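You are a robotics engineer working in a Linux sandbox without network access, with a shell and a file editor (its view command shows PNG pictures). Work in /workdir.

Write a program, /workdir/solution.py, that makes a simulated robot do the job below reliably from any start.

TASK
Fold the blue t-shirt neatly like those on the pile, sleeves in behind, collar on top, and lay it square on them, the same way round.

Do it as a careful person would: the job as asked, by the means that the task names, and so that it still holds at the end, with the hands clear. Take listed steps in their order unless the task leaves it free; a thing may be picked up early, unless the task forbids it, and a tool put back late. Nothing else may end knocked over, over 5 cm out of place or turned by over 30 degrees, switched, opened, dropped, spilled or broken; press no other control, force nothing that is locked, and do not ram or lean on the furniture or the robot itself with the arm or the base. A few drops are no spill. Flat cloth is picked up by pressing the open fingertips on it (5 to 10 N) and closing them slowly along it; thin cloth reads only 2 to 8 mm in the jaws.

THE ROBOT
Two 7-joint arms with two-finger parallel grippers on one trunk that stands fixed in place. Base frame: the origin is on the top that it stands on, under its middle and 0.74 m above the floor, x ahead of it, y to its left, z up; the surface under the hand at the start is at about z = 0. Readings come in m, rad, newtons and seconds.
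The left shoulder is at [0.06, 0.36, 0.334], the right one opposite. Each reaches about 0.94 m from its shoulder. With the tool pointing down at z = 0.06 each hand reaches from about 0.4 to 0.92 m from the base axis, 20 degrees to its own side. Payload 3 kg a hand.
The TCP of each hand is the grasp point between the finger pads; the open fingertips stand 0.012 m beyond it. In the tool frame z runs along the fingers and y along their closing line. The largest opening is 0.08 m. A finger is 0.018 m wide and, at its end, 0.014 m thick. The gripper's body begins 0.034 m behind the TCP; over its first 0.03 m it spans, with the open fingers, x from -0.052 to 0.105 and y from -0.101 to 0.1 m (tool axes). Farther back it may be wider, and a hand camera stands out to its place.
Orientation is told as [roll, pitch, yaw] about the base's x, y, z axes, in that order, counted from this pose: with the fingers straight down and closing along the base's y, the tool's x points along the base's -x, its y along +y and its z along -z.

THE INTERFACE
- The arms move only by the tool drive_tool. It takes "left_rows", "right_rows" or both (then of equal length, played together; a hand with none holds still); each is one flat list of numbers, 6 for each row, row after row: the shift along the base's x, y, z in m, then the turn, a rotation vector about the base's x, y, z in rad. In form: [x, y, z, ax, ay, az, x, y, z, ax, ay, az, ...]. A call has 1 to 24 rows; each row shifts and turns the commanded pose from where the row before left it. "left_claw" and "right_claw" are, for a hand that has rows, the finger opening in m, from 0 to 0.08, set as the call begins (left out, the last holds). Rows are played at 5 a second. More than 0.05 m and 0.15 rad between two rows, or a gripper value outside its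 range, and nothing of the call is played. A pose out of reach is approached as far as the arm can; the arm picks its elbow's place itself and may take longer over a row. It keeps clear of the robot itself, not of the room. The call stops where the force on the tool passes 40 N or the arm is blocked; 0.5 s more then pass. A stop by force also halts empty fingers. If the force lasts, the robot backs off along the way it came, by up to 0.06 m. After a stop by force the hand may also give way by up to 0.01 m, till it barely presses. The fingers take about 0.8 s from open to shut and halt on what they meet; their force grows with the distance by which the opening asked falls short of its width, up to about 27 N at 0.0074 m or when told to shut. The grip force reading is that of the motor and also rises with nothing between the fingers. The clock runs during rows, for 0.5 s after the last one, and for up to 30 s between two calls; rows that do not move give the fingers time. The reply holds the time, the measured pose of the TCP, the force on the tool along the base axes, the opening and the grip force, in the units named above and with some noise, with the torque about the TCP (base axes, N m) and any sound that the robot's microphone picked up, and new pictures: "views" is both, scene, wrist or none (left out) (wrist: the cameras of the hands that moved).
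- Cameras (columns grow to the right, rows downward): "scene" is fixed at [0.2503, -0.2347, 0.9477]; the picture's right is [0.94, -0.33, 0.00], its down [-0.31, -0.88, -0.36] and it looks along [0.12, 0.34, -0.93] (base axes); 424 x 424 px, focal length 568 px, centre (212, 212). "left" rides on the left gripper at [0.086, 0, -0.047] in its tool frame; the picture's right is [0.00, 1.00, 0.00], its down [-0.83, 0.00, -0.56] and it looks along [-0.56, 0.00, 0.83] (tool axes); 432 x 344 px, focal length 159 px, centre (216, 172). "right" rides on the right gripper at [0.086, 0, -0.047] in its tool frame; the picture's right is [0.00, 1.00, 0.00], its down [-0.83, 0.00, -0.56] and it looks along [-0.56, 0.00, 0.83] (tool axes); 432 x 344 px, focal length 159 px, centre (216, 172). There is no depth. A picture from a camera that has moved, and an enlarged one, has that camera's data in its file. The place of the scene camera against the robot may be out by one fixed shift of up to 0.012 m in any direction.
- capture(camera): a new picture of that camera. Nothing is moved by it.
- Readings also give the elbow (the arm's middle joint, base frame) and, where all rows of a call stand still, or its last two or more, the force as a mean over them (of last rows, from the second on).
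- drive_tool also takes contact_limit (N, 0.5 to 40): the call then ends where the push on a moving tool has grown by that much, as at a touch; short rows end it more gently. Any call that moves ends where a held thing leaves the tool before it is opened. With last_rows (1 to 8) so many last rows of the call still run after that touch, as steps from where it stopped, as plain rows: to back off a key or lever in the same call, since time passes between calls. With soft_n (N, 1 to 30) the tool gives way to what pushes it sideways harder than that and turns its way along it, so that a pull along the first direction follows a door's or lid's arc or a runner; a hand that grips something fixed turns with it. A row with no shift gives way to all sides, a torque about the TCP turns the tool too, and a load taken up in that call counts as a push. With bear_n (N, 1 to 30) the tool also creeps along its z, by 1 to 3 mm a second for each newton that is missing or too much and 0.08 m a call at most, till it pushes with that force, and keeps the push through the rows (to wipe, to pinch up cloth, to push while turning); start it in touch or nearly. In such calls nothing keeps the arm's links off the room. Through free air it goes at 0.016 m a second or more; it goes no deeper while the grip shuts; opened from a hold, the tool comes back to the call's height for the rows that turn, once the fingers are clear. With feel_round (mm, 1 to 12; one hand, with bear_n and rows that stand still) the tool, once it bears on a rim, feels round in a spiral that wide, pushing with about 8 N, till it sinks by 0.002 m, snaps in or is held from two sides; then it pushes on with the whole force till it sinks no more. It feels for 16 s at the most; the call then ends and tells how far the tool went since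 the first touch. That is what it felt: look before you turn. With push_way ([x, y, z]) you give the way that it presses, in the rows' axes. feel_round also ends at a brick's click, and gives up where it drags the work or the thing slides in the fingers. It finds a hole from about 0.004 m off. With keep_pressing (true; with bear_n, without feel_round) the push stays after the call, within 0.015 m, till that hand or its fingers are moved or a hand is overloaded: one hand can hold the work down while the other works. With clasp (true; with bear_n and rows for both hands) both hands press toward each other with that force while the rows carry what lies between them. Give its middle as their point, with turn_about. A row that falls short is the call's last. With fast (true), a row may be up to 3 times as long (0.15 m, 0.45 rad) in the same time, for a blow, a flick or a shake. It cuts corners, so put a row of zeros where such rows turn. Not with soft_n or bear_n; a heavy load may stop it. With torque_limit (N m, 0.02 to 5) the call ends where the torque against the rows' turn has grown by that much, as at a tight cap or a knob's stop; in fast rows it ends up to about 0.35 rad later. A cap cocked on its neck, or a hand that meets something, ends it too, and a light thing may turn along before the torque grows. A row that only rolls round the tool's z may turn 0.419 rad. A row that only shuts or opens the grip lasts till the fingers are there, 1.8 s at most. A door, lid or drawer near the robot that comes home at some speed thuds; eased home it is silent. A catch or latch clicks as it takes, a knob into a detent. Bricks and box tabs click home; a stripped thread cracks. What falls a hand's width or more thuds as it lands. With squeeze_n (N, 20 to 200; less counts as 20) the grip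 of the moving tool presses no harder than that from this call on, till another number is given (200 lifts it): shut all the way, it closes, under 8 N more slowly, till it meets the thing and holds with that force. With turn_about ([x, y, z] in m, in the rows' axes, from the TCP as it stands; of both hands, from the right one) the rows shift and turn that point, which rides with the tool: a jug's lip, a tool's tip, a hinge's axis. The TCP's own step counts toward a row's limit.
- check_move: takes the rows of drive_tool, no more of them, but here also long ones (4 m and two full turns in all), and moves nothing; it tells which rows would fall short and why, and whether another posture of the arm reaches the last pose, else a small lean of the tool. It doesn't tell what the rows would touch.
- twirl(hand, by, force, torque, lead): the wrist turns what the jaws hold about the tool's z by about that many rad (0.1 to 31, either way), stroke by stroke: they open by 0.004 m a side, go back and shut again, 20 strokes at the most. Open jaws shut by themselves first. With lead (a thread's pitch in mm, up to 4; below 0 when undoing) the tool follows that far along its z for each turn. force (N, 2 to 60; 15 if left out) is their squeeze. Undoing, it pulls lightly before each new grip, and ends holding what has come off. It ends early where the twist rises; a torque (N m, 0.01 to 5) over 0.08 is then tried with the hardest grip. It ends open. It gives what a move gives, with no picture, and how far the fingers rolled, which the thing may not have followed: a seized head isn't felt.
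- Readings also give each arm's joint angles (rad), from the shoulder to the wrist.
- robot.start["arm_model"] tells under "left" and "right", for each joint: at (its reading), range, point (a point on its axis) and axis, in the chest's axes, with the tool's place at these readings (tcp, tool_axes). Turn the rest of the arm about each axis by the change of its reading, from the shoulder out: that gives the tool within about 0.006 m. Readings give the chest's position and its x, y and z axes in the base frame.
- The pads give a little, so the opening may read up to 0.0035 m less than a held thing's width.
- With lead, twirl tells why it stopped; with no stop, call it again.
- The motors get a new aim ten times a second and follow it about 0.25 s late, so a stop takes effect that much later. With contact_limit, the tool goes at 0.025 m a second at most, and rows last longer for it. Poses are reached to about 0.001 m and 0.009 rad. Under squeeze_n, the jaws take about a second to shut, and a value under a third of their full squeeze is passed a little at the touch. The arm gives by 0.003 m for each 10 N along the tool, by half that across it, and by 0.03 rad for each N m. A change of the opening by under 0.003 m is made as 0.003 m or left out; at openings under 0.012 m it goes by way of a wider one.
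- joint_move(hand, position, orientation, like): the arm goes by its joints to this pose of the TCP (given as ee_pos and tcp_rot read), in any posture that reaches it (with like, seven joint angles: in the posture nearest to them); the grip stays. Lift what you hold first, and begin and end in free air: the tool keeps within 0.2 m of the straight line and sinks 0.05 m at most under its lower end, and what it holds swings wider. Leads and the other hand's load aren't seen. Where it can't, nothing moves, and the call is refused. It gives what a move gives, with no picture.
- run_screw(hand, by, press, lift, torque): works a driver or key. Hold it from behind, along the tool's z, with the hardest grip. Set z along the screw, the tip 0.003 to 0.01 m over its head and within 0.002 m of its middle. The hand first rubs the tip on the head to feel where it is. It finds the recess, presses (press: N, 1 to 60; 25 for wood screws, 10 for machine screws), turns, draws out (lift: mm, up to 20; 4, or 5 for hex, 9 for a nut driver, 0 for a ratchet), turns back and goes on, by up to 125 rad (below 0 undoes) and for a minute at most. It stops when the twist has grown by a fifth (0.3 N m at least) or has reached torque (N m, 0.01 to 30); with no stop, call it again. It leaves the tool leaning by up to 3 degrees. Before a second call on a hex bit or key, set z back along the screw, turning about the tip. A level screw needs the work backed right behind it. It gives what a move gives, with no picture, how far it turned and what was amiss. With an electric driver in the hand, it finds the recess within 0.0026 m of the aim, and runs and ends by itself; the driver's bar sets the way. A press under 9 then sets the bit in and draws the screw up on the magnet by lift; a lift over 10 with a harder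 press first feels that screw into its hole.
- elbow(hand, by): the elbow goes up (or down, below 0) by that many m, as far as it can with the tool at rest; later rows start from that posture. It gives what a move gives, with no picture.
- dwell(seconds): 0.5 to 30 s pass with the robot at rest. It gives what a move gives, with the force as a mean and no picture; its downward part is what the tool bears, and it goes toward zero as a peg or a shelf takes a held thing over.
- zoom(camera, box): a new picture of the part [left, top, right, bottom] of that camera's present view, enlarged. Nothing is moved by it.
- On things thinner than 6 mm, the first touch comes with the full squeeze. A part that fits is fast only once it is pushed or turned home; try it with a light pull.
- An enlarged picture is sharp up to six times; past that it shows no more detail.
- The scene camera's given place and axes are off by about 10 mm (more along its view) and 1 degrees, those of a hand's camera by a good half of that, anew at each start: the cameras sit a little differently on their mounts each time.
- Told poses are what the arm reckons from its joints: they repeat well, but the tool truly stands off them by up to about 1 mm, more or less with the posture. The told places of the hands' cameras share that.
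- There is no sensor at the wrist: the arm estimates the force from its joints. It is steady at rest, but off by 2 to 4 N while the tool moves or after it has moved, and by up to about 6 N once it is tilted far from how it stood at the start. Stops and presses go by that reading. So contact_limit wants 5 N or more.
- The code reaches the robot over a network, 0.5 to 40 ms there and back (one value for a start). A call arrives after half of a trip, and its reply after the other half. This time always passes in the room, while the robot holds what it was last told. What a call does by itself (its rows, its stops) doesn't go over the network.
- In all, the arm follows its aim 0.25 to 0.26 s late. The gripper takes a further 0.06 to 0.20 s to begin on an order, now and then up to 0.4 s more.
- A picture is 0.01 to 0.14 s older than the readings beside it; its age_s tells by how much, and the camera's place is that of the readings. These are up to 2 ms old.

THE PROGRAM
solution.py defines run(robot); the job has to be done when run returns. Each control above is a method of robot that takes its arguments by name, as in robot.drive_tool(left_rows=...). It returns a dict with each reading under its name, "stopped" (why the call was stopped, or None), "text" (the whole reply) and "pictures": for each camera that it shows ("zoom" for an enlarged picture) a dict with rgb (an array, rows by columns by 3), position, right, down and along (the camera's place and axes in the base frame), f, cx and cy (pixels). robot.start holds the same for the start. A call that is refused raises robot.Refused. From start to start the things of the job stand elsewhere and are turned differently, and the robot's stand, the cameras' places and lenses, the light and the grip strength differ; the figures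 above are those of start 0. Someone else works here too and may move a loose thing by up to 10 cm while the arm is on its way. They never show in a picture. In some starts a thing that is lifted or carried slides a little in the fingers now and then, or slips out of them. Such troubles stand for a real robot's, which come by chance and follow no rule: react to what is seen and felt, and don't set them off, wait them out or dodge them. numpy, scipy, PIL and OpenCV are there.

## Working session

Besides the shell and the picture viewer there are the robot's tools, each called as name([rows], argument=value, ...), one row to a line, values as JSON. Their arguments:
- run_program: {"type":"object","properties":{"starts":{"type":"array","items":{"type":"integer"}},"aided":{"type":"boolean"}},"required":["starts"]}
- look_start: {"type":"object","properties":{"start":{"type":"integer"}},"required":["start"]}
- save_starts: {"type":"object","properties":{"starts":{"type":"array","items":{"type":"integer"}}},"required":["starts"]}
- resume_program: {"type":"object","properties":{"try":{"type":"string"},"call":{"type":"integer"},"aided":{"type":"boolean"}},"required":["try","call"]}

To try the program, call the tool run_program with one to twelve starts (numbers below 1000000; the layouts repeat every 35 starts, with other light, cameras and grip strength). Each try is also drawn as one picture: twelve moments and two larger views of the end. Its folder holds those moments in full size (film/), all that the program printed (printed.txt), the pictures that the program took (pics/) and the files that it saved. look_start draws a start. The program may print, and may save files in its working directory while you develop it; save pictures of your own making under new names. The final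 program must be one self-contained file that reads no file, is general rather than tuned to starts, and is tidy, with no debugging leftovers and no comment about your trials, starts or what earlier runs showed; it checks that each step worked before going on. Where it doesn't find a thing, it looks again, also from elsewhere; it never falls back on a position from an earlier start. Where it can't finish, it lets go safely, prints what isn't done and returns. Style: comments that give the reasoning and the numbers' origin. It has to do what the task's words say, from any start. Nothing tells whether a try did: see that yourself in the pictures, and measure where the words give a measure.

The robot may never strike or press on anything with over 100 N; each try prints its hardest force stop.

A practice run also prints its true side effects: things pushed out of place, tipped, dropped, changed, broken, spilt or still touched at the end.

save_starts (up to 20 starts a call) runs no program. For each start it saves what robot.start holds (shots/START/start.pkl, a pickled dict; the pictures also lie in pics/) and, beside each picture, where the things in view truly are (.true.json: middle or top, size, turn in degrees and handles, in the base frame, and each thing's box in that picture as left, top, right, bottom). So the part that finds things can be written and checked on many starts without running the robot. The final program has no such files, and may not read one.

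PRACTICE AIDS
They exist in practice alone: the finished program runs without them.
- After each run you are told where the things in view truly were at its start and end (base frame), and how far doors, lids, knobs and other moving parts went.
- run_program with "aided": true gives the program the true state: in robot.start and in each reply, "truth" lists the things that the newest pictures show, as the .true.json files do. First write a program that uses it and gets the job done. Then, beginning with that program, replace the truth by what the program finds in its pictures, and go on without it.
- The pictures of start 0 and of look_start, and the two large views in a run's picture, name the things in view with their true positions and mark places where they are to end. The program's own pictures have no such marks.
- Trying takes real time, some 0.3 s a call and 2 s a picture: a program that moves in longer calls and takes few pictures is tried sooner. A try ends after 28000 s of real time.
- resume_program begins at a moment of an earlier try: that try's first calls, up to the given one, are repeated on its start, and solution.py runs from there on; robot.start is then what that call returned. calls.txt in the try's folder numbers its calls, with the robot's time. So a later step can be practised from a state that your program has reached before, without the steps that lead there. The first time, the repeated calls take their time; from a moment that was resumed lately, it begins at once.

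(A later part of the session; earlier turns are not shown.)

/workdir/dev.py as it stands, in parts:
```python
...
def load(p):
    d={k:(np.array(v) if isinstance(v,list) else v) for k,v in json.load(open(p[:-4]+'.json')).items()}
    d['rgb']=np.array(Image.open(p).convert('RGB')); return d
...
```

```bash
cd /workdir; cat src/a_head.py; echo ------; cat src/c_vision.py; echo -----; cat t1.py; cat dev.py; cat sheet.py
```

```text
"""Fold a crumpled t-shirt and lay it on the pile of folded ones."""
import cv2
import numpy as np
from scipy import ndimage
from scipy.optimize import least_squares
from scipy.spatial.transform import Rotation

HANDS = ("left", "right")
SIDE = {"left": 1.0, "right": -1.0}
OTHER = {"left": "right", "right": "left"}
UP = np.array([0.0, 0.0, 1.0])
QUARTER = np.pi / 2

# The robot, from its description.
SHOULDER = {"left": np.array([0.06, 0.36]), "right": np.array([0.06, -0.36])}
MAST = np.array([0.01, 0.0])          # foot of the camera mast between the arms
CAMERA_AT = np.array([0.086, 0.0, -0.047])
CAMERA_AXES = np.array([[0.0, 1.0, 0.0], [-0.827, 0.0, -0.562], [-0.562, 0.0, 0.827]]).T
TOOL_DOWN = np.diag([-1.0, 1.0, -1.0])   # the tool's axes at roll = pitch = yaw = 0

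# The garment, measured in pictures of it lying flat (m). "Along" counts from the hem.
LENGTH = 0.44
HALF_WIDTH = 0.163
PILE_SIZE = np.array([0.229, 0.189])  # a folded shirt, along and across
PILE_TOP = 0.048


class Trouble(Exception):
    """A step did not come out as meant."""


def unit(v):
    return v / np.linalg.norm(v)


def heading(angle):
    return np.array([np.cos(angle), np.sin(angle)])


def bearing(v):
    return np.arctan2(v[1], v[0])


def left_of(v):
    return np.array([-v[1], v[0]])


def wrap(angle):
    return (angle + np.pi) % (2 * np.pi) - np.pi


def at(xy, z):
    return np.array([xy[0], xy[1], z])


class Frame:
    """A place and a direction on the table; frame(a, b) lies a along it and b to its left."""

    def __init__(self, origin, angle):
        self.origin, self.angle = np.asarray(origin, float), float(angle)
        self.along = heading(angle)
        self.across = left_of(self.along)

    def __call__(self, a, b=0.0):
        return self.origin + np.multiply.outer(a, self.along) + np.multiply.outer(b, self.across)

    def local(self, xy):
        return (np.asarray(xy)[..., :2] - self.origin) @ np.stack([self.along, self.across], 1)

    def __repr__(self):
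        return f"({self.origin[0]:.3f}, {self.origin[1]:.3f}) at {np.degrees(self.angle):.0f} deg"


------
# ---------------------------------------------------------------- pictures

CELL = 0.002                          # side of a cell of the table's map (m)
GRID = np.stack(np.meshgrid(np.arange(-0.1, 0.95, CELL), np.arange(-0.8, 0.8, CELL), indexing="ij"), -1)


def project(picture, points):
    rays = points - picture["position"]
    depth = np.maximum(rays @ picture["along"], 1e-6)
    return (picture["cx"] + picture["f"] * (rays @ picture["right"]) / depth - 0.5,
            picture["cy"] + picture["f"] * (rays @ picture["down"]) / depth - 0.5)


def cell_of(xy):
    return (np.asarray(xy) - GRID[0, 0]) / CELL


def sample(layer, xy):
    """The values of a map at places on the table."""
    return ndimage.map_coordinates(layer.astype(np.float32), np.moveaxis(cell_of(xy), -1, 0), order=1, mode="nearest")


def disc(radius):
    n = 2 * int(round(radius / CELL)) + 1
    return cv2.getStructuringElement(cv2.MORPH_ELLIPSE, (n, n))


def opened(mask, radius):
    return cv2.morphologyEx(mask.astype(np.uint8), cv2.MORPH_OPEN, disc(radius)) > 0


def grown(mask, radius):
    return cv2.dilate(mask.astype(np.uint8), disc(radius)) > 0


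def blobs(mask, least_area):
    """The connected parts of a mask, the largest first."""
    labels, count = ndimage.label(mask)
    areas = np.bincount(labels.ravel(), minlength=count + 1) * CELL ** 2
    return [labels == k for k in np.argsort(-areas) if k and areas[k] >= least_area]


def area(mask):
    return mask.sum() * CELL ** 2


def outline(mask):
    """A blob's border as points on the table, anticlockwise, a cell or so apart."""
    contours, _ = cv2.findContours(mask.astype(np.uint8), cv2.RETR_EXTERNAL, cv2.CHAIN_APPROX_NONE)
    points = GRID[0, 0] + max(contours, key=len)[:, 0, ::-1] * CELL
    return points if cv2.contourArea(points.astype(np.float32), oriented=True) > 0 else points[::-1]


class View:
    """A picture laid onto the level plane at height z, and what its colours show."""

    def __init__(self, picture, z=0.004):
        self.picture = picture
        u, v = project(picture, np.dstack([GRID, np.full(GRID.shape[:2], z)]))
        rows, columns = picture["rgb"].shape[:2]
        self.seen = (u >= 0) & (u <= columns - 1) & (v >= 0) & (v <= rows - 1)
        self.rgb = cv2.remap(picture["rgb"].astype(np.float32), u.astype(np.float32), v.astype(np.float32),
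                             cv2.INTER_LINEAR, borderMode=cv2.BORDER_REPLICATE)
        r, g, b = np.moveaxis(cv2.GaussianBlur(self.rgb, (0, 0), 0.7), -1, 0)
        # Wood and floor are redder than blue even in shadow, and the robot is grey. Against
        # the bright wood the blue wins only a little inside a blurred edge, which is fine.
        self.blue = self.seen & (b - r > 0.05 * (b + r) + 2) & (b >= g)
        # The print is what the blue encloses; its outer arc is a red that wood never has.
        self.red = self.seen & (r > 1.45 * g) & (r > 1.15 * b) & (r > 70) & (b > 0.75 * g)
        self.cloth = ndimage.binary_fill_holes(opened(self.blue, 0.003))


class Table:
    """The table's far and right edges. The frame's origin is the near-right end of the far edge's
    normal through the base's origin, so 'along' points off the table."""

    def __init__(self, view):
        bright = np.log(cv2.GaussianBlur(view.rgb[..., 1], (0, 0), 1.5) + 10)

        def step(normal, distances, stretch):
            """How much brighter it is just inside than just outside of each line."""
            points = distances[:, None, None] * normal + stretch[None, :, None] * left_of(normal)
            rise = sample(bright, points - 0.008 * normal) - sample(bright, points + 0.008 * normal)
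            return (np.clip(rise, -0.5, 0.5) * sample(view.seen, points)).mean(1)

        distances, stretch = np.arange(0.3, 0.85, 0.004), np.arange(-0.35, 0.55, 0.01)
        angles = np.radians(np.arange(-70, 70.1, 1.0))
        steps = np.array([step(heading(a), distances, stretch) for a in angles])
        steps = ndimage.uniform_filter1d(steps, 3, axis=1)
        i, j = np.unravel_index(steps.argmax(), steps.shape)
        self.sure = steps[i, j] > 0.15
        self.out, self.far = heading(angles[i]), distances[j]
        sides = step(-left_of(self.out), distances, np.arange(self.far - 0.25, self.far, 0.01))
        self.right = distances[sides.argmax()] if sides.max() > 0.2 else distances[-1]

    def beyond(self, xy):
        """How far a place lies off the table (below 0: on it)."""
        xy = np.asarray(xy)
        return np.maximum(xy @ self.out - self.far, -xy @ left_of(self.out) - self.right)


def rectangle(mask):
    """The smallest rectangle round a blob: a frame in its middle along its longer side, and its size."""
    middle, size, degrees = cv2.minAreaRect(outline(mask).astype(np.float32))
    longer = int(size[1] > size[0])
    return Frame(middle, np.radians(degrees) + longer * QUARTER), np.array([size[longer], size[1 - longer]]) + CELL


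def find_pile(view, table):
    """The folded shirts: a frame in their middle that points from the collar to the fold, and their mask.

    They are the blue rectangle with the whole print on it; the print lies toward the fold."""
    best = None
    for blob in blobs(opened(view.cloth & (table.beyond(GRID) < 0.04), 0.012), 0.025):
        frame, size = rectangle(blob)
        arc = blob & view.red
        misfit = np.abs(size - PILE_SIZE).max()
        if misfit < 0.04 and area(blob) > 0.8 * size.prod() and area(arc) > 0.001:
            if frame.local(GRID[arc].mean(0))[0] < 0:
                frame = Frame(frame.origin, wrap(frame.angle + np.pi))
            if best is None or misfit < best[0]:
                best = (misfit, frame, blob)
    return best[1:] if best else (None, None)


-----
from dev import *
exec(open('src/a_head.py').read()+open('src/c_vision.py').read())
import time
ims=[]
for s in (2,8,11,12,17,19,27,7,13,24,45,66):
    p=load(f'runs/008_start{s}/pics/002_left.png'); t0=time.time()
    v=View(p); T=Table(v); vp=View(p,0.04); f,m=find_pile(vp,T)
    print(s,T.sure,round(np.degrees(bearing(T.out))),T.far.round(3),T.right.round(3),f,None if f is None else (rectangle(m)[1].round(3),area(m&vp.red),f.local(GRID[m&vp.red].mean(0)).round(3)),round(time.time()-t0,2))
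    im=v.rgb.astype('u1').copy(); im[v.cloth&~ndimage.binary_erosion(v.cloth)]=(0,255,0); im[abs(T.beyond(GRID))<0.002]=(0,255,255); im[v.red&v.cloth]=(255,0,255)
    ims.append(im[::-1,::-1][80:,100:])
sheet(ims,'/tmp/a.png',4,0.6)
import json,numpy as np,cv2,glob
from PIL import Image
from sheet import sheet
def load(p):
    d={k:(np.array(v) if isinstance(v,list) else v) for k,v in json.load(open(p[:-4]+'.json')).items()}
    d['rgb']=np.array(Image.open(p).convert('RGB')); return d
def proj(p,P):
    P=np.asarray(P,float)-p['position']; d=P@p['along']
    return np.stack([p['cx']+p['f']*(P@p['right'])/d,p['cy']+p['f']*(P@p['down'])/d],-1)
import sys
from PIL import Image, ImageDraw
def sheet(paths,out,cols=4,scale=1.0,labels=None):
    ims=[Image.open(p).convert('RGB') if isinstance(p,str) else Image.fromarray(p) for p in paths]
    w=int(max(i.width for i in ims)*scale);h=int(max(i.height for i in ims)*scale)
    rows=(len(ims)+cols-1)//cols
    S=Image.new('RGB',(w*cols,h*rows))
    for k,i in enumerate(ims):
        i=i.resize((int(i.width*scale),int(i.height*scale)),Image.LANCZOS)
        d=ImageDraw.Draw(i); d.text((3,3),str(labels[k]) if labels else (paths[k][-22:] if isinstance(paths[k],str) else str(k)),fill=(255,0,0))
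        S.paste(i,((k%cols)*w,(k//cols)*h))
    S.save(out)
if __name__=='__main__':
    sheet(sys.argv[4:],sys.argv[1],int(sys.argv[2]),float(sys.argv[3]))
```

```bash
cd /workdir; ls runs/007_start30 runs/007_start30/pics runs/007_start30/film; cat runs/007_start30/log.txt | cut -c1-220; ls runs/007_start*/pics/*zoom*
```

```text
runs/007_start30:
calls.txt
film
film.png
log.txt
pics
printed.txt
solution.py

runs/007_start30/film:
00_0s.png
01_11s.png
02_11s.png
03_20s.png
04_20s.png
05_26s.png
06_26s.png
07_29s.png
08_29s.png
09_34s.png
10_34s.png
11_37s.png

runs/007_start30/pics:
000_left.json
000_left.png
000_right.json
000_right.png
000_scene.json
000_scene.png
008_zoom.json
008_zoom.png
011_zoom.json
011_zoom.png
014_zoom.json
014_zoom.png
016_left.json
016_left.png
017_scene.json
017_scene.png
019_scene.json
019_scene.png
022_zoom.json
022_zoom.png
[     2    1.6]   | l [0.3  0.25 0.3 ] F[1.3, -1.1, 0.7] o44.9 | r [ 0.5   -0.25   0.301] F[-1.3, -1.9, -1.0] o44.9
[    36    3.5] over  | l [0.349 0.07  0.016] F[-0.8, 1.7, 11.0] o44.8 | r [ 0.517 -0.083  0.015] F[-2.7, -1.6, -1.0] o44.9
[   118    4.7] shut  | l [0.349 0.07  0.017] F[0.0, -0.5, 6.7] o2.1 | r [ 0.517 -0.083  0.015] F[-2.7, -1.5, -0.7] o2.8
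[   351   10.6] lift+lay  | l [0.55  0.176 0.024] F[1.4, -1.9, 2.7] o2.0 | r [ 0.55  -0.257  0.024] F[-2.2, 0.6, -0.1] o2.9
[   378   11.7] open  | l [0.55  0.177 0.022] F[2.6, -0.5, 1.2] o40.0 | r [ 0.55  -0.257  0.024] F[-2.0, -1.4, -0.4] o39.8
[   401   14.4] away  | l [0.451 0.349 0.35 ] F[0.9, -0.7, 0.8] o79.9 | r [ 0.525 -0.04   0.413] F[-2.8, 0.4, -0.7] o79.8
   truth {'own_corners': [[0.307, -0.202, 0.002], [0.314, 0.096, 0.008], [0.552, 0.155, 0.008], [0.493, -0.284, 0.002]], 'neck': [0.412, -0.043, 0.006], 'lies_open': 0.62, 'top_z': 0.031}
[   423   19.7] over  | l [0.32  0.089 0.014] F[0.4, -1.2, 2.7] o40.0 | r [ 0.314 -0.197  0.014] F[-0.7, -1.8, 7.0] o39.8
   truth {'own_corners': [[0.305, -0.21, 0.002], [0.313, 0.097, 0.006], [0.552, 0.155, 0.008], [0.493, -0.284, 0.002]], 'neck': [0.412, -0.043, 0.006], 'lies_open': 0.62, 'top_z': 0.031}
[   550   26.0] shut  | l [0.32  0.09  0.015] F[0.2, -2.1, 2.6] o2.8 | r [ 0.314 -0.197  0.014] F[-1.2, -2.7, 5.2] o4.1
   truth {'own_corners': [[0.299, -0.209, 0.009], [0.318, 0.092, 0.012], [0.554, 0.155, 0.008], [0.485, -0.285, 0.002]], 'neck': [0.409, -0.041, 0.006], 'lies_open': 0.59, 'top_z': 0.029}
[   620   28.6] lift  | l [0.58  0.143 0.5  ] F[0.7, -1.2, 0.5] o2.5 | r [ 0.58  -0.163  0.499] F[-1.0, -1.4, 0.3] o3.9
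   truth {'own_corners': [[0.578, -0.18, 0.493], [0.58, 0.147, 0.498], [0.59, 0.172, 0.149], [0.581, -0.184, 0.15]], 'neck': [0.614, -0.02, 0.086], 'lies_open': 0.19, 'top_z': 0.501}
   truth {'own_corners': [[0.578, -0.18, 0.493], [0.58, 0.147, 0.498], [0.587, 0.173, 0.15], [0.58, -0.185, 0.151]], 'neck': [0.614, -0.02, 0.085], 'lies_open': 0.19, 'top_z': 0.501}
[   754   33.6] lay  | l [0.199 0.142 0.035] F[0.8, -1.0, 0.4] o2.5 | r [ 0.199 -0.161  0.035] F[-2.2, -0.6, -0.1] o3.9
   truth {'own_corners': [[0.186, -0.175, 0.034], [0.197, 0.144, 0.033], [0.527, 0.181, 0.011], [0.491, -0.193, 0.001]], 'neck': [0.577, -0.012, 0.002], 'lies_open': 0.89, 'top_z': 0.039}
[   772   34.9] open  | l [0.199 0.142 0.035] F[0.4, 0.0, 0.4] o39.5 | r [ 0.199 -0.161  0.036] F[-2.3, -1.4, 0.0] o39.9
[   777   37.1] away  | l [0.451 0.35  0.35 ] F[1.4, -0.9, 0.6] o79.5 | r [ 0.525 -0.01   0.414] F[-2.3, -1.0, -0.1] o79.9
   truth {'own_corners': [[0.172, -0.171, 0.002], [0.179, 0.148, 0.01], [0.527, 0.181, 0.011], [0.489, -0.193, 0.001]], 'neck': [0.577, -0.012, 0.002], 'lies_open': 0.91, 'top_z': 0.038}
runs/007_start15/pics/008_zoom.json
runs/007_start15/pics/008_zoom.png
runs/007_start15/pics/011_zoom.json
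runs/007_start15/pics/011_zoom.png
runs/007_start15/pics/014_zoom.json
runs/007_start15/pics/014_zoom.png
runs/007_start15/pics/022_zoom.json
runs/007_start15/pics/022_zoom.png
runs/007_start20/pics/008_zoom.json
runs/007_start20/pics/008_zoom.png
runs/007_start20/pics/011_zoom.json
runs/007_start20/pics/011_zoom.png
runs/007_start20/pics/013_zoom.json
runs/007_start20/pics/013_zoom.png
runs/007_start20/pics/021_zoom.json
runs/007_start20/pics/021_zoom.png
runs/007_start22/pics/008_zoom.json
runs/007_start22/pics/008_zoom.png
runs/007_start22/pics/011_zoom.json
runs/007_start22/pics/011_zoom.png
runs/007_start22/pics/013_zoom.json
runs/007_start22/pics/013_zoom.png
runs/007_start22/pics/021_zoom.json
runs/007_start22/pics/021_zoom.png
runs/007_start30/pics/008_zoom.json
runs/007_start30/pics/008_zoom.png
runs/007_start30/pics/011_zoom.json
runs/007_start30/pics/011_zoom.png
runs/007_start30/pics/014_zoom.json
runs/007_start30/pics/014_zoom.png
runs/007_start30/pics/022_zoom.json
runs/007_start30/pics/022_zoom.png
runs/007_start31/pics/008_zoom.json
runs/007_start31/pics/008_zoom.png
runs/007_start31/pics/011_zoom.json
runs/007_start31/pics/011_zoom.png
runs/007_start31/pics/013_zoom.json
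runs/007_start31/pics/013_zoom.png
runs/007_start31/pics/023_zoom.json
runs/007_start31/pics/023_zoom.png
runs/007_start32/pics/009_zoom.json
runs/007_start32/pics/009_zoom.png
runs/007_start32/pics/012_zoom.json
runs/007_start32/pics/012_zoom.png
runs/007_start32/pics/015_zoom.json
runs/007_start32/pics/015_zoom.png
runs/007_start32/pics/023_zoom.json
runs/007_start32/pics/023_zoom.png
runs/007_start34/pics/008_zoom.json
runs/007_start34/pics/008_zoom.png
runs/007_start34/pics/011_zoom.json
runs/007_start34/pics/011_zoom.png
runs/007_start34/pics/014_zoom.json
runs/007_start34/pics/014_zoom.png
runs/007_start34/pics/023_zoom.json
runs/007_start34/pics/023_zoom.png
```

View /workdir/start0/pics/000_scene.png

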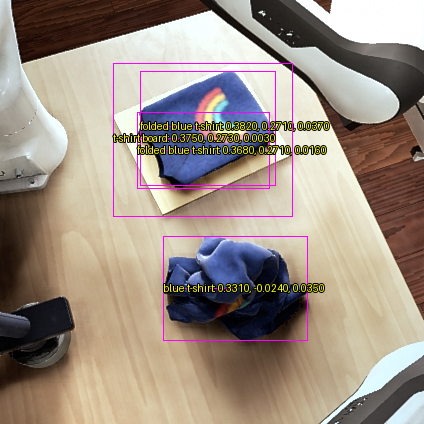

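```bash
cd /workdir; python3 sheet.py /tmp/a.png 4 0.9 runs/007_start30/pics/008_zoom.png runs/007_start20/pics/008_zoom.png runs/007_start34/pics/008_zoom.png runs/007_start22/pics/008_zoom.png runs/007_start30/pics/022_zoom.png runs/007_start20/pics/021_zoom.png runs/007_start34/pics/023_zoom.png runs/007_start30/pics/017_scene.png; python3 -c "
from PIL import Image; print(Image.open('/tmp/a.png').size, Image.open('/workdir/runs/007_start30/pics/022_zoom.png').size)"; cat runs/007_start30/pics/022_zoom.json
```

```text
(1552, 762) (432, 344)
{"position": [0.4807, -0.0093, 0.5], "right": [0.0012, 1.0, 0.0004], "down": [1.0, -0.0012, 0.0043], "along": [0.0043, 0.0003, -1.0], "f": 244.9, "cx": 216.0, "cy": 219.0, "age_s": 0.026}
```

View /tmp/a.png

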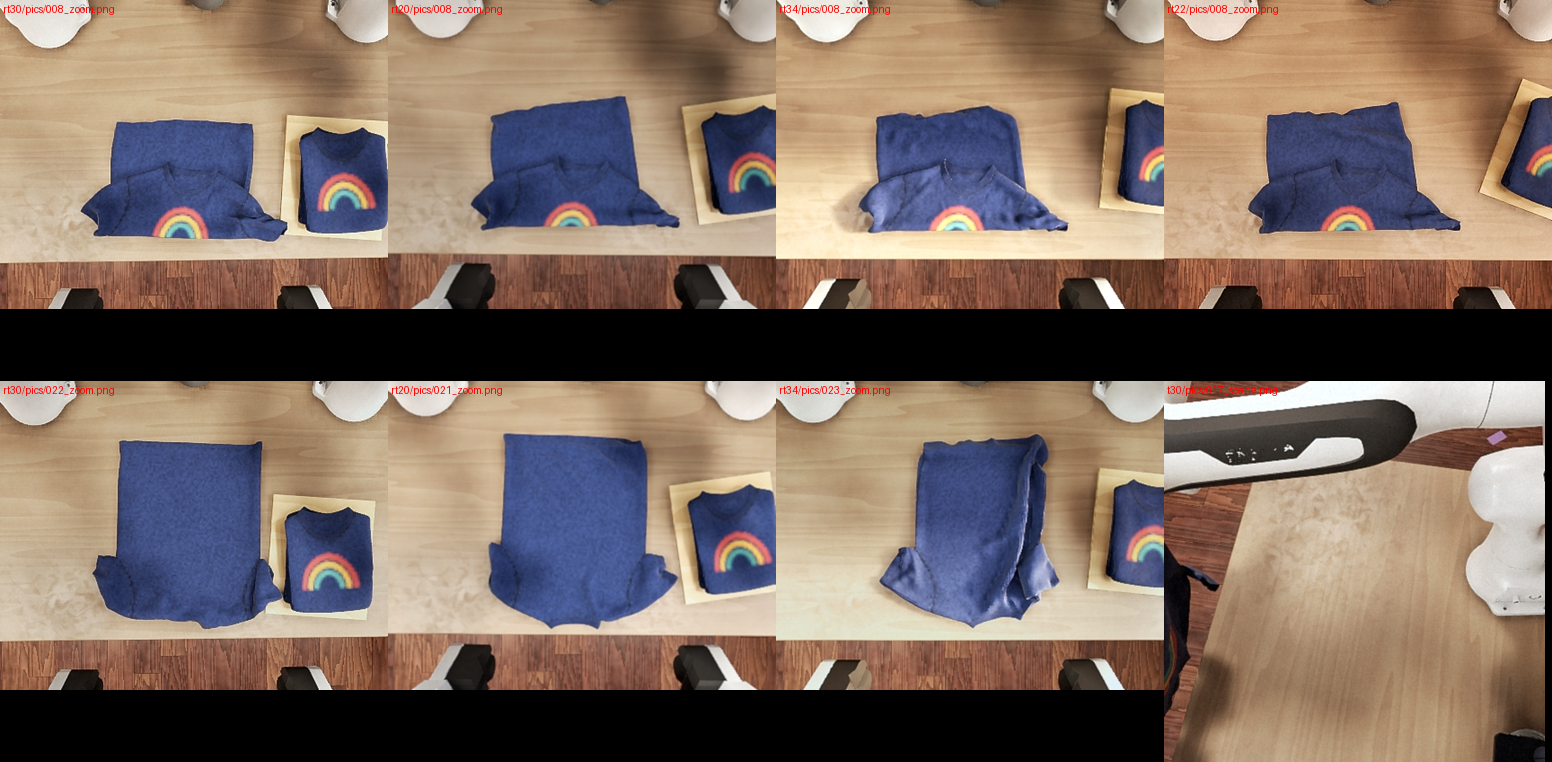

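```bash
cd /workdir; python3 t1.py; python3 - <<'E'
import json,glob
for s in range(35):
    T=None
    for f in glob.glob(f'shots/{s}/pics/*scene*.true.json')+glob.glob(f'shots/{s}/*scene*.true.json'):
        T=json.load(open(f))
    if T is None: print(s,glob.glob(f'shots/{s}/*/*')); break
    if s==0: print(json.dumps(T)[:1500])
E
```

```text
2 True -45 0.42 0.848 (0.555, 0.195) at -45 deg (array([0.217, 0.175]), np.float64(0.001888), array([0.01 , 0.015])) 0.33
8 True -45 0.416 0.848 (0.545, 0.252) at -19 deg (array([0.219, 0.178]), np.float64(0.002732), array([ 0.016, -0.001])) 0.28
11 True -45 0.416 0.848 (0.521, 0.236) at -65 deg (array([0.212, 0.176]), np.float64(0.0026279999999999997), array([0.008, 0.014])) 0.29
12 True -45 0.42 0.848 (0.600, 0.242) at -30 deg (array([0.212, 0.172]), np.float64(0.002596), array([0.014, 0.001])) 0.28
17 True -46 0.408 0.848 (0.510, 0.233) at -47 deg (array([0.214, 0.175]), np.float64(0.00274), array([ 0.013, -0.001])) 0.29
19 True -45 0.468 0.304 (0.583, 0.204) at -32 deg (array([0.22 , 0.178]), np.float64(0.0018759999999999998), array([0.015, 0.021])) 0.29
27 True -45 0.412 0.848 (0.535, 0.186) at -42 deg (array([0.213, 0.175]), np.float64(0.002816), array([0.013, 0.001])) 0.29
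7 True -1 0.608 0.72 (0.386, 0.147) at 11 deg (array([0.207, 0.17 ]), np.float64(0.003072), array([0.011, 0.002])) 0.29
13 True 0 0.516 0.564 (0.318, 0.317) at 18 deg (array([0.21 , 0.175]), np.float64(0.002264), array([0.01, 0.01])) 0.29
24 True 0 0.616 0.66 (0.397, 0.232) at 16 deg (array([0.212, 0.172]), np.float64(0.0030239999999999998), array([ 0.014, -0.   ])) 0.29
45 True 0 0.624 0.524 (0.432, 0.340) at 13 deg (array([0.217, 0.177]), np.float64(0.0021119999999999997), array([0.013, 0.011])) 0.31
66 True 0 0.568 0.496 (0.357, 0.352) at 14 deg (array([0.204, 0.17 ]), np.float64(0.002892), array([0.012, 0.003])) 0.28
{"time_s": 0.0, "things": [{"name": "blue t-shirt", "centre": [0.331, -0.024, 0.035], "corners": [[0.367, -0.119, 0.003], [0.449, -0.07, 0.006], [0.315, 0.078, 0.005], [0.213, -0.036, 0.005]], "top_z": 0.118, "own_corners": [[0.404, -0.003, 0.002], [0.339, -0.027, 0.001], [0.253, 0.048, 0.001], [0.412, -0.085, 0.001]], "lies_open": 0.21, "neck": [0.239, -0.029, 0.002], "box": [163, 236, 307, 340]}, {"name": "folded blue t-shirt", "centre": [0.382, 0.271, 0.037], "size": [0.189, 0.229, 0.021], "yaw": 99.0, "tilt": 0, "foot_top_z": [0.027, 0.048], "box": [140, 71, 275, 185]}, {"name": "folded blue t-shirt", "centre": [0.368, 0.271, 0.016], "size": [0.189, 0.229, 0.021], "yaw": 96.0, "tilt": 0, "foot_top_z": [0.004, 0.028], "box": [137, 112, 269, 188]}, {"name": "t-shirt board", "centre": [0.375, 0.273, 0.003], "size": [0.23, 0.27, 0.006], "yaw": 98.0, "tilt": 0, "foot_top_z": [0.0, 0.006], "box": [113, 63, 292, 216]}]}
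```

View /tmp/a.png

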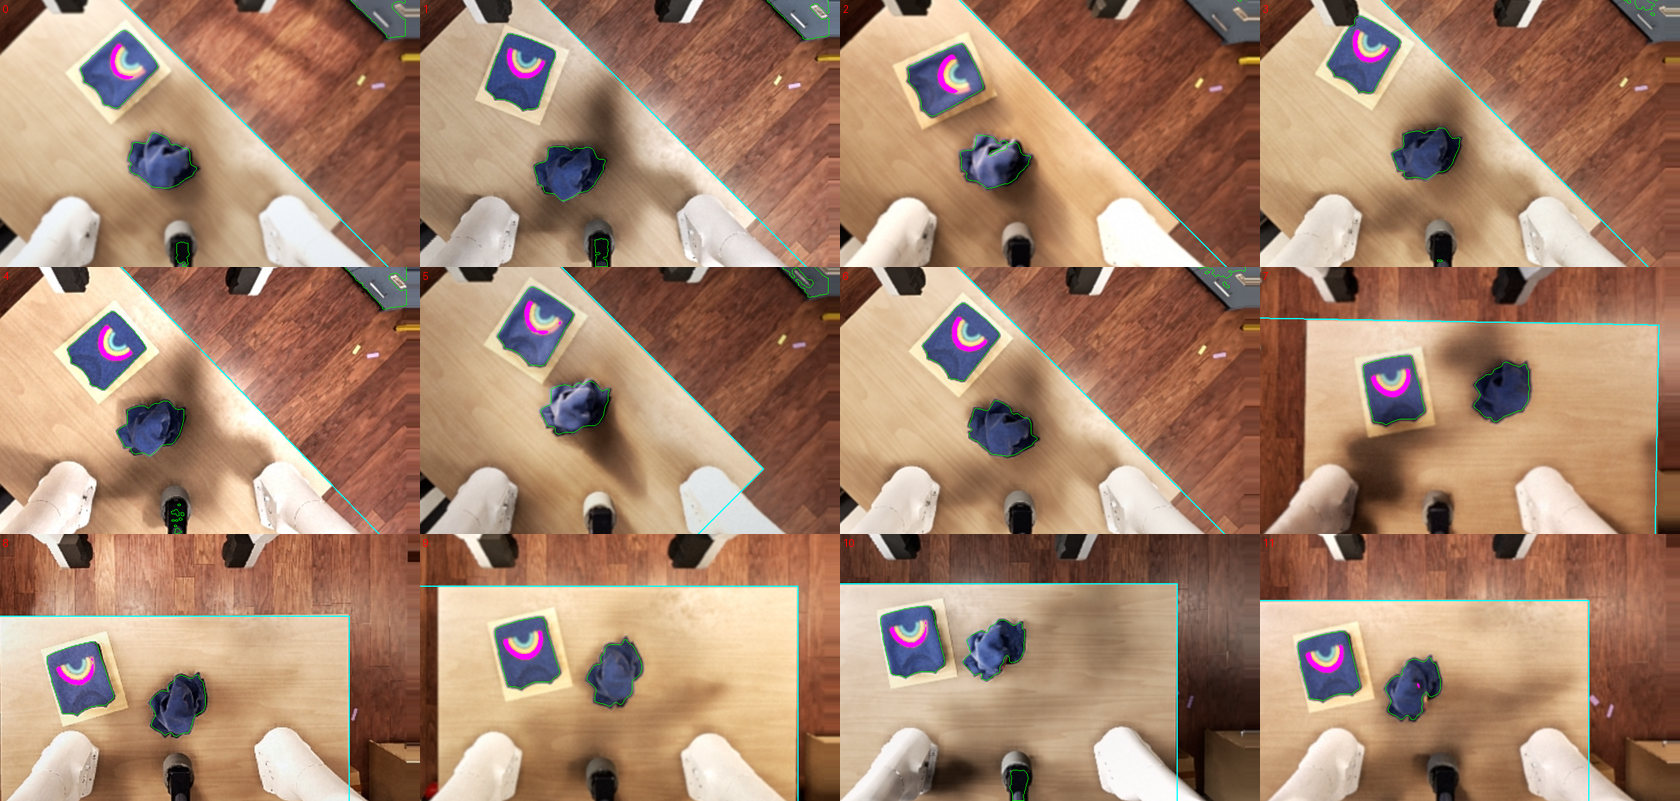

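```bash
cd /workdir; python3 - <<'E'
import json,glob,numpy as np
L={}
for s in range(35):
    T=json.load(open(glob.glob(f'shots/{s}/pics/*scene*.true.json')[0]))['things']
    p=[t for t in T if t['name']=='folded blue t-shirt']; h=[t for t in T if t['name']=='blue t-shirt']
    for f in glob.glob(f'shots/{s}/pics/*.true.json'):
        for t in json.load(open(f))['things']:
            if t['name']=='folded blue t-shirt': p.append(t)
            if t['name']=='blue t-shirt': h.append(t)
    if not p: print(s,'no pile'); continue
    p=max(p,key=lambda t:t['centre'][2]); a=np.radians(p['yaw']-90); u=np.array([np.cos(a),np.sin(a)]); v=np.array([-u[1],u[0]]); c=np.array(p['centre'][:2])
    r=lambda q:np.linalg.norm(q-[0.06,-0.36]); l=lambda q:np.linalg.norm(q-[0.06,0.36])
    L[s]=dict(pile=[*c,a],heap=h[0]['centre'][:2],neck=h[0]['neck'][:2])
    print(s,c,round(p['yaw']-90),'R far %.2f near %.2f | L near %.2f mid %.2f'%(r(c+u*.11-v*.06),r(c-u*.11-v*.06),l(c-u*.11+v*.06),l(c-u*.11)),'heap',h[0]['centre'][:2])
json.dump(L,open('layouts.json','w'))
E
```

```text
0 [0.382 0.271] 9 R far 0.74 near 0.60 | L near 0.21 mid 0.24 heap [0.331, -0.024]
1 [0.384 0.317] 27 R far 0.81 near 0.63 | L near 0.20 mid 0.24 heap [0.404, -0.038]
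2 [0.549 0.193] -48 R far 0.67 near 0.70 | L near 0.46 mid 0.42 heap [0.253, 0.055]
3 [0.411 0.35 ] 4 R far 0.81 near 0.69 | L near 0.24 mid 0.24 heap [0.28, 0.098]
4 [0.438 0.498] -3 R far 0.93 near 0.85 | L near 0.34 mid 0.30 heap [0.381, 0.13]
5 [0.473 0.316] 1 R far 0.81 near 0.69 | L near 0.30 mid 0.31 heap [0.341, 0.055]
6 [0.381 0.334] -10 R far 0.74 near 0.68 | L near 0.23 mid 0.21 heap [0.368, -0.027]
7 [0.387 0.145] 12 R far 0.65 near 0.48 | L near 0.27 mid 0.32 heap [0.391, -0.215]
8 [0.541 0.245] -21 R far 0.76 near 0.69 | L near 0.40 mid 0.39 heap [0.223, 0.094]
9 [0.351 0.39 ] 6 R far 0.81 near 0.70 | L near 0.19 mid 0.18 heap [0.359, 0.08]
10 [0.426 0.332] 11 R far 0.81 near 0.67 | L near 0.25 mid 0.26 heap [0.403, 0.07]
11 [0.518 0.234] -64 R far 0.65 near 0.76 | L near 0.46 mid 0.41 heap [0.26, 0.076]
12 [0.596 0.249] -31 R far 0.78 near 0.74 | L near 0.47 mid 0.45 heap [0.281, 0.046]
13 no pile
14 [0.384 0.397] -4 R far 0.81 near 0.74 | L near 0.24 mid 0.22 heap [0.27, -0.035]
15 [0.442 0.394] 17 R far 0.89 near 0.73 | L near 0.27 mid 0.28 heap [0.401, 0.062]
16 [0.428 0.435] -14 R far 0.85 near 0.80 | L near 0.32 mid 0.28 heap [0.332, 0.039]
17 [0.502 0.227] -48 R far 0.66 near 0.71 | L near 0.41 mid 0.37 heap [0.255, 0.08]
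18 [0.398 0.467] 16 R far 0.92 near 0.78 | L near 0.25 mid 0.24 heap [0.307, 0.127]
19 [0.583 0.197] -33 R far 0.73 near 0.69 | L near 0.47 mid 0.44 heap [0.333, 0.074]
20 [0.405 0.317] 10 R far 0.79 near 0.65 | L near 0.23 mid 0.24 heap [0.407, 0.053]
21 [0.392 0.43 ] 25 R far 0.91 near 0.74 | L near 0.22 mid 0.23 heap [0.384, 0.085]
22 [0.387 0.376] -19 R far 0.76 near 0.74 | L near 0.27 mid 0.23 heap [0.409, 0.003]
23 [0.443 0.474] -13 R far 0.89 near 0.84 | L near 0.35 mid 0.31 heap [0.313, 0.173]
24 [0.4   0.237] 14 R far 0.73 near 0.57 | L near 0.24 mid 0.28 heap [0.333, -0.043]
25 [0.377 0.465] 3 R far 0.88 near 0.79 | L near 0.26 mid 0.23 heap [0.338, 0.008]
26 [0.383 0.373] -10 R far 0.78 near 0.72 | L near 0.24 mid 0.22 heap [0.403, 0.012]
27 [0.54  0.186] -41 R far 0.68 near 0.68 | L near 0.44 mid 0.41 heap [0.258, 0.054]
28 [0.376 0.408] -25 R far 0.77 near 0.78 | L near 0.28 mid 0.24 heap [0.344, 0.121]
29 [0.389 0.331] 32 R far 0.83 near 0.64 | L near 0.21 mid 0.25 heap [0.404, 0.042]
30 [0.443 0.275] -3 R far 0.75 near 0.64 | L near 0.28 mid 0.28 heap [0.417, -0.017]
31 [0.349 0.367] 13 R far 0.81 near 0.67 | L near 0.17 mid 0.18 heap [0.272, 0.097]
32 [0.41  0.375] -25 R far 0.76 near 0.76 | L near 0.30 mid 0.26 heap [0.385, 0.039]
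33 [0.426 0.365] -31 R far 0.75 near 0.77 | L near 0.32 mid 0.28 heap [0.413, 0.045]
34 [0.387 0.375] -5 R far 0.79 near 0.72 | L near 0.24 mid 0.22 heap [0.4, 0.01]
```

```bash
cd /workdir
python3 - <<'E'
import pickle,numpy as np
s=pickle.load(open('shots/0/start.pkl','rb'))
print(s.keys())
for h in('left','right'):
    m=s['arm_model'][h]
    print(h,{k:(v if k!='joints' else [(j['at'],j['range']) for j in v]) for k,v in m.items()})
E
cat runs/008_start2/pics/002_left.json; cat src/exp4.py; ls runs/008_start2/pics
```

```text
dict_keys(['stopped', 'text', 'clock', 'left_ee_pos', 'left_tcp_rot', 'left_ft_force', 'left_ft_torque', 'left_opening', 'left_grip_force', 'left_joint angles', 'left_elbow', 'right_ee_pos', 'right_tcp_rot', 'right_ft_force', 'right_ft_torque', 'right_opening', 'right_grip_force', 'right_joint angles', 'right_elbow', 'chest position', 'chest axes', 'pictures', 'arm_model'])
left {'at': [0.4592, 0.23318, 0.07261, 1.85127, -0.01972, 1.05767, 0.53913], 'range': [[-2.86234, 2.86234], [-1.72788, 1.72788], [-2.86234, 2.86234], [0.10472, 3.03687], [-2.86234, 2.86234], [-0.57596, 3.12414], [-3.64774, 2.07694]], 'point': [[0.06, 0.36, 0.0], [0.06, 0.36, 0.0], [0.1254, 0.3276, 0.3075], [0.1946, 0.2868, 0.2885], [0.5172, 0.0956, 0.1719], [0.5172, 0.0956, 0.1719], [0.5927, 0.0504, 0.0649]], 'axis': [[0.0, 0.0, -1.0], [0.4432, 0.8964, 0.0], [-0.2071, 0.1024, -0.973], [0.5052, 0.8628, -0.0167], [-0.7477, 0.4473, 0.4908], [0.5136, 0.858, 0.0004], [-0.0003, -0.0003, 1.0]], 'slides': [False, False, False, False, False, False, False], 'tcp': [0.5928, 0.0505, -0.0351], 'tool_axes': [[-1.0, 0.0003, -0.0003], [0.0003, 1.0, 0.0003], [0.0003, 0.0003, -1.0]]}
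right {'at': [0.0014, -0.281, 0.02531, 2.54294, 0.00873, 0.87842, 0.02077], 'range': [[-2.86234, 2.86234], [-1.72788, 1.72788], [-2.86234, 2.86234], [0.10472, 3.03687], [-2.86234, 2.86234], [-0.57596, 3.12414], [-3.64774, 2.07694]], 'point': [[0.06, -0.36, 0.0], [0.06, -0.36, 0.0], [-0.0276, -0.3601, 0.3036], [0.0516, -0.3579, 0.3265], [0.4, -0.3502, 0.1452], [0.4, -0.3502, 0.1452], [0.4881, -0.3485, 0.0383]], 'axis': [[0.0, 0.0, 1.0], [-0.0014, 1.0, 0.0], [-0.2772, -0.0004, 0.9608], [-0.0258, 0.9996, -0.007], [0.7702, 0.0154, -0.6376], [-0.0202, 0.9998, -0.0003], [0.001, -0.0003, -1.0]], 'slides': [False, False, False, False, False, False, False], 'tcp': [0.4882, -0.3485, -0.0617], 'tool_axes': [[-1.0, 0.0006, -0.001], [0.0006, 1.0, -0.0003], [0.001, -0.0003, -1.0]]}
{"position": [0.5007, 0.0496, 0.6], "right": [-0.0043, 1.0, 0.0023], "down": [1.0, 0.0043, -0.0025], "along": [-0.0026, 0.0023, -1.0], "f": 158.8, "cx": 216.0, "cy": 172.0, "age_s": 0.044}Z=np.array([0,0,1.]); X=np.array([1.,0,0]); Y=np.array([0,1.,0])
def view(g,eye,yaw=0,box=None):
    eye=np.array(eye,float)
    g.move(left=look_pose(eye,eye-Z,[np.cos(yaw),np.sin(yaw),0]),step=0.1,turn=0.3,tag='view',hold=1)
    return g.cap('left',box)
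def run(robot):
    g=Rig(robot)
    eye=np.array([0.5,0.05,0.6])
    g.move(left=look_pose(eye,eye-Z,X),right=([0.35,-0.55,0.35],rot(0.5)),step=0.1,turn=0.3,hold=1)
    g.cap('left')
    json.dump(g.truth,open('truth.json','w'))
    c=np.array([t for t in g.truth if t['name']=='blue t-shirt'][0]['centre'])[:2]
    p=np.array(max([t for t in g.truth if t['name'][:4]=='fold'],key=lambda t:t['centre'][2])['centre'])[:2]
    B=[136,108,296,236]
    view(g,np.r_[p,0.5],0,B); view(g,np.r_[p,0.5],-np.pi/2,B); view(g,np.r_[p+[0.1,-0.2],0.5],0,[200,76,360,204])
    view(g,np.r_[c,0.5],0,B)
    view(g,np.r_[c+[0.15,-0.15],0.5],0,[184,60,344,188])
    view(g,np.r_[c+[0.0,0.2],0.5],0,[72,108,232,236])
000_left.json
000_left.png
000_right.json
000_right.png
000_scene.json
000_scene.png
002_left.json
002_left.png
```

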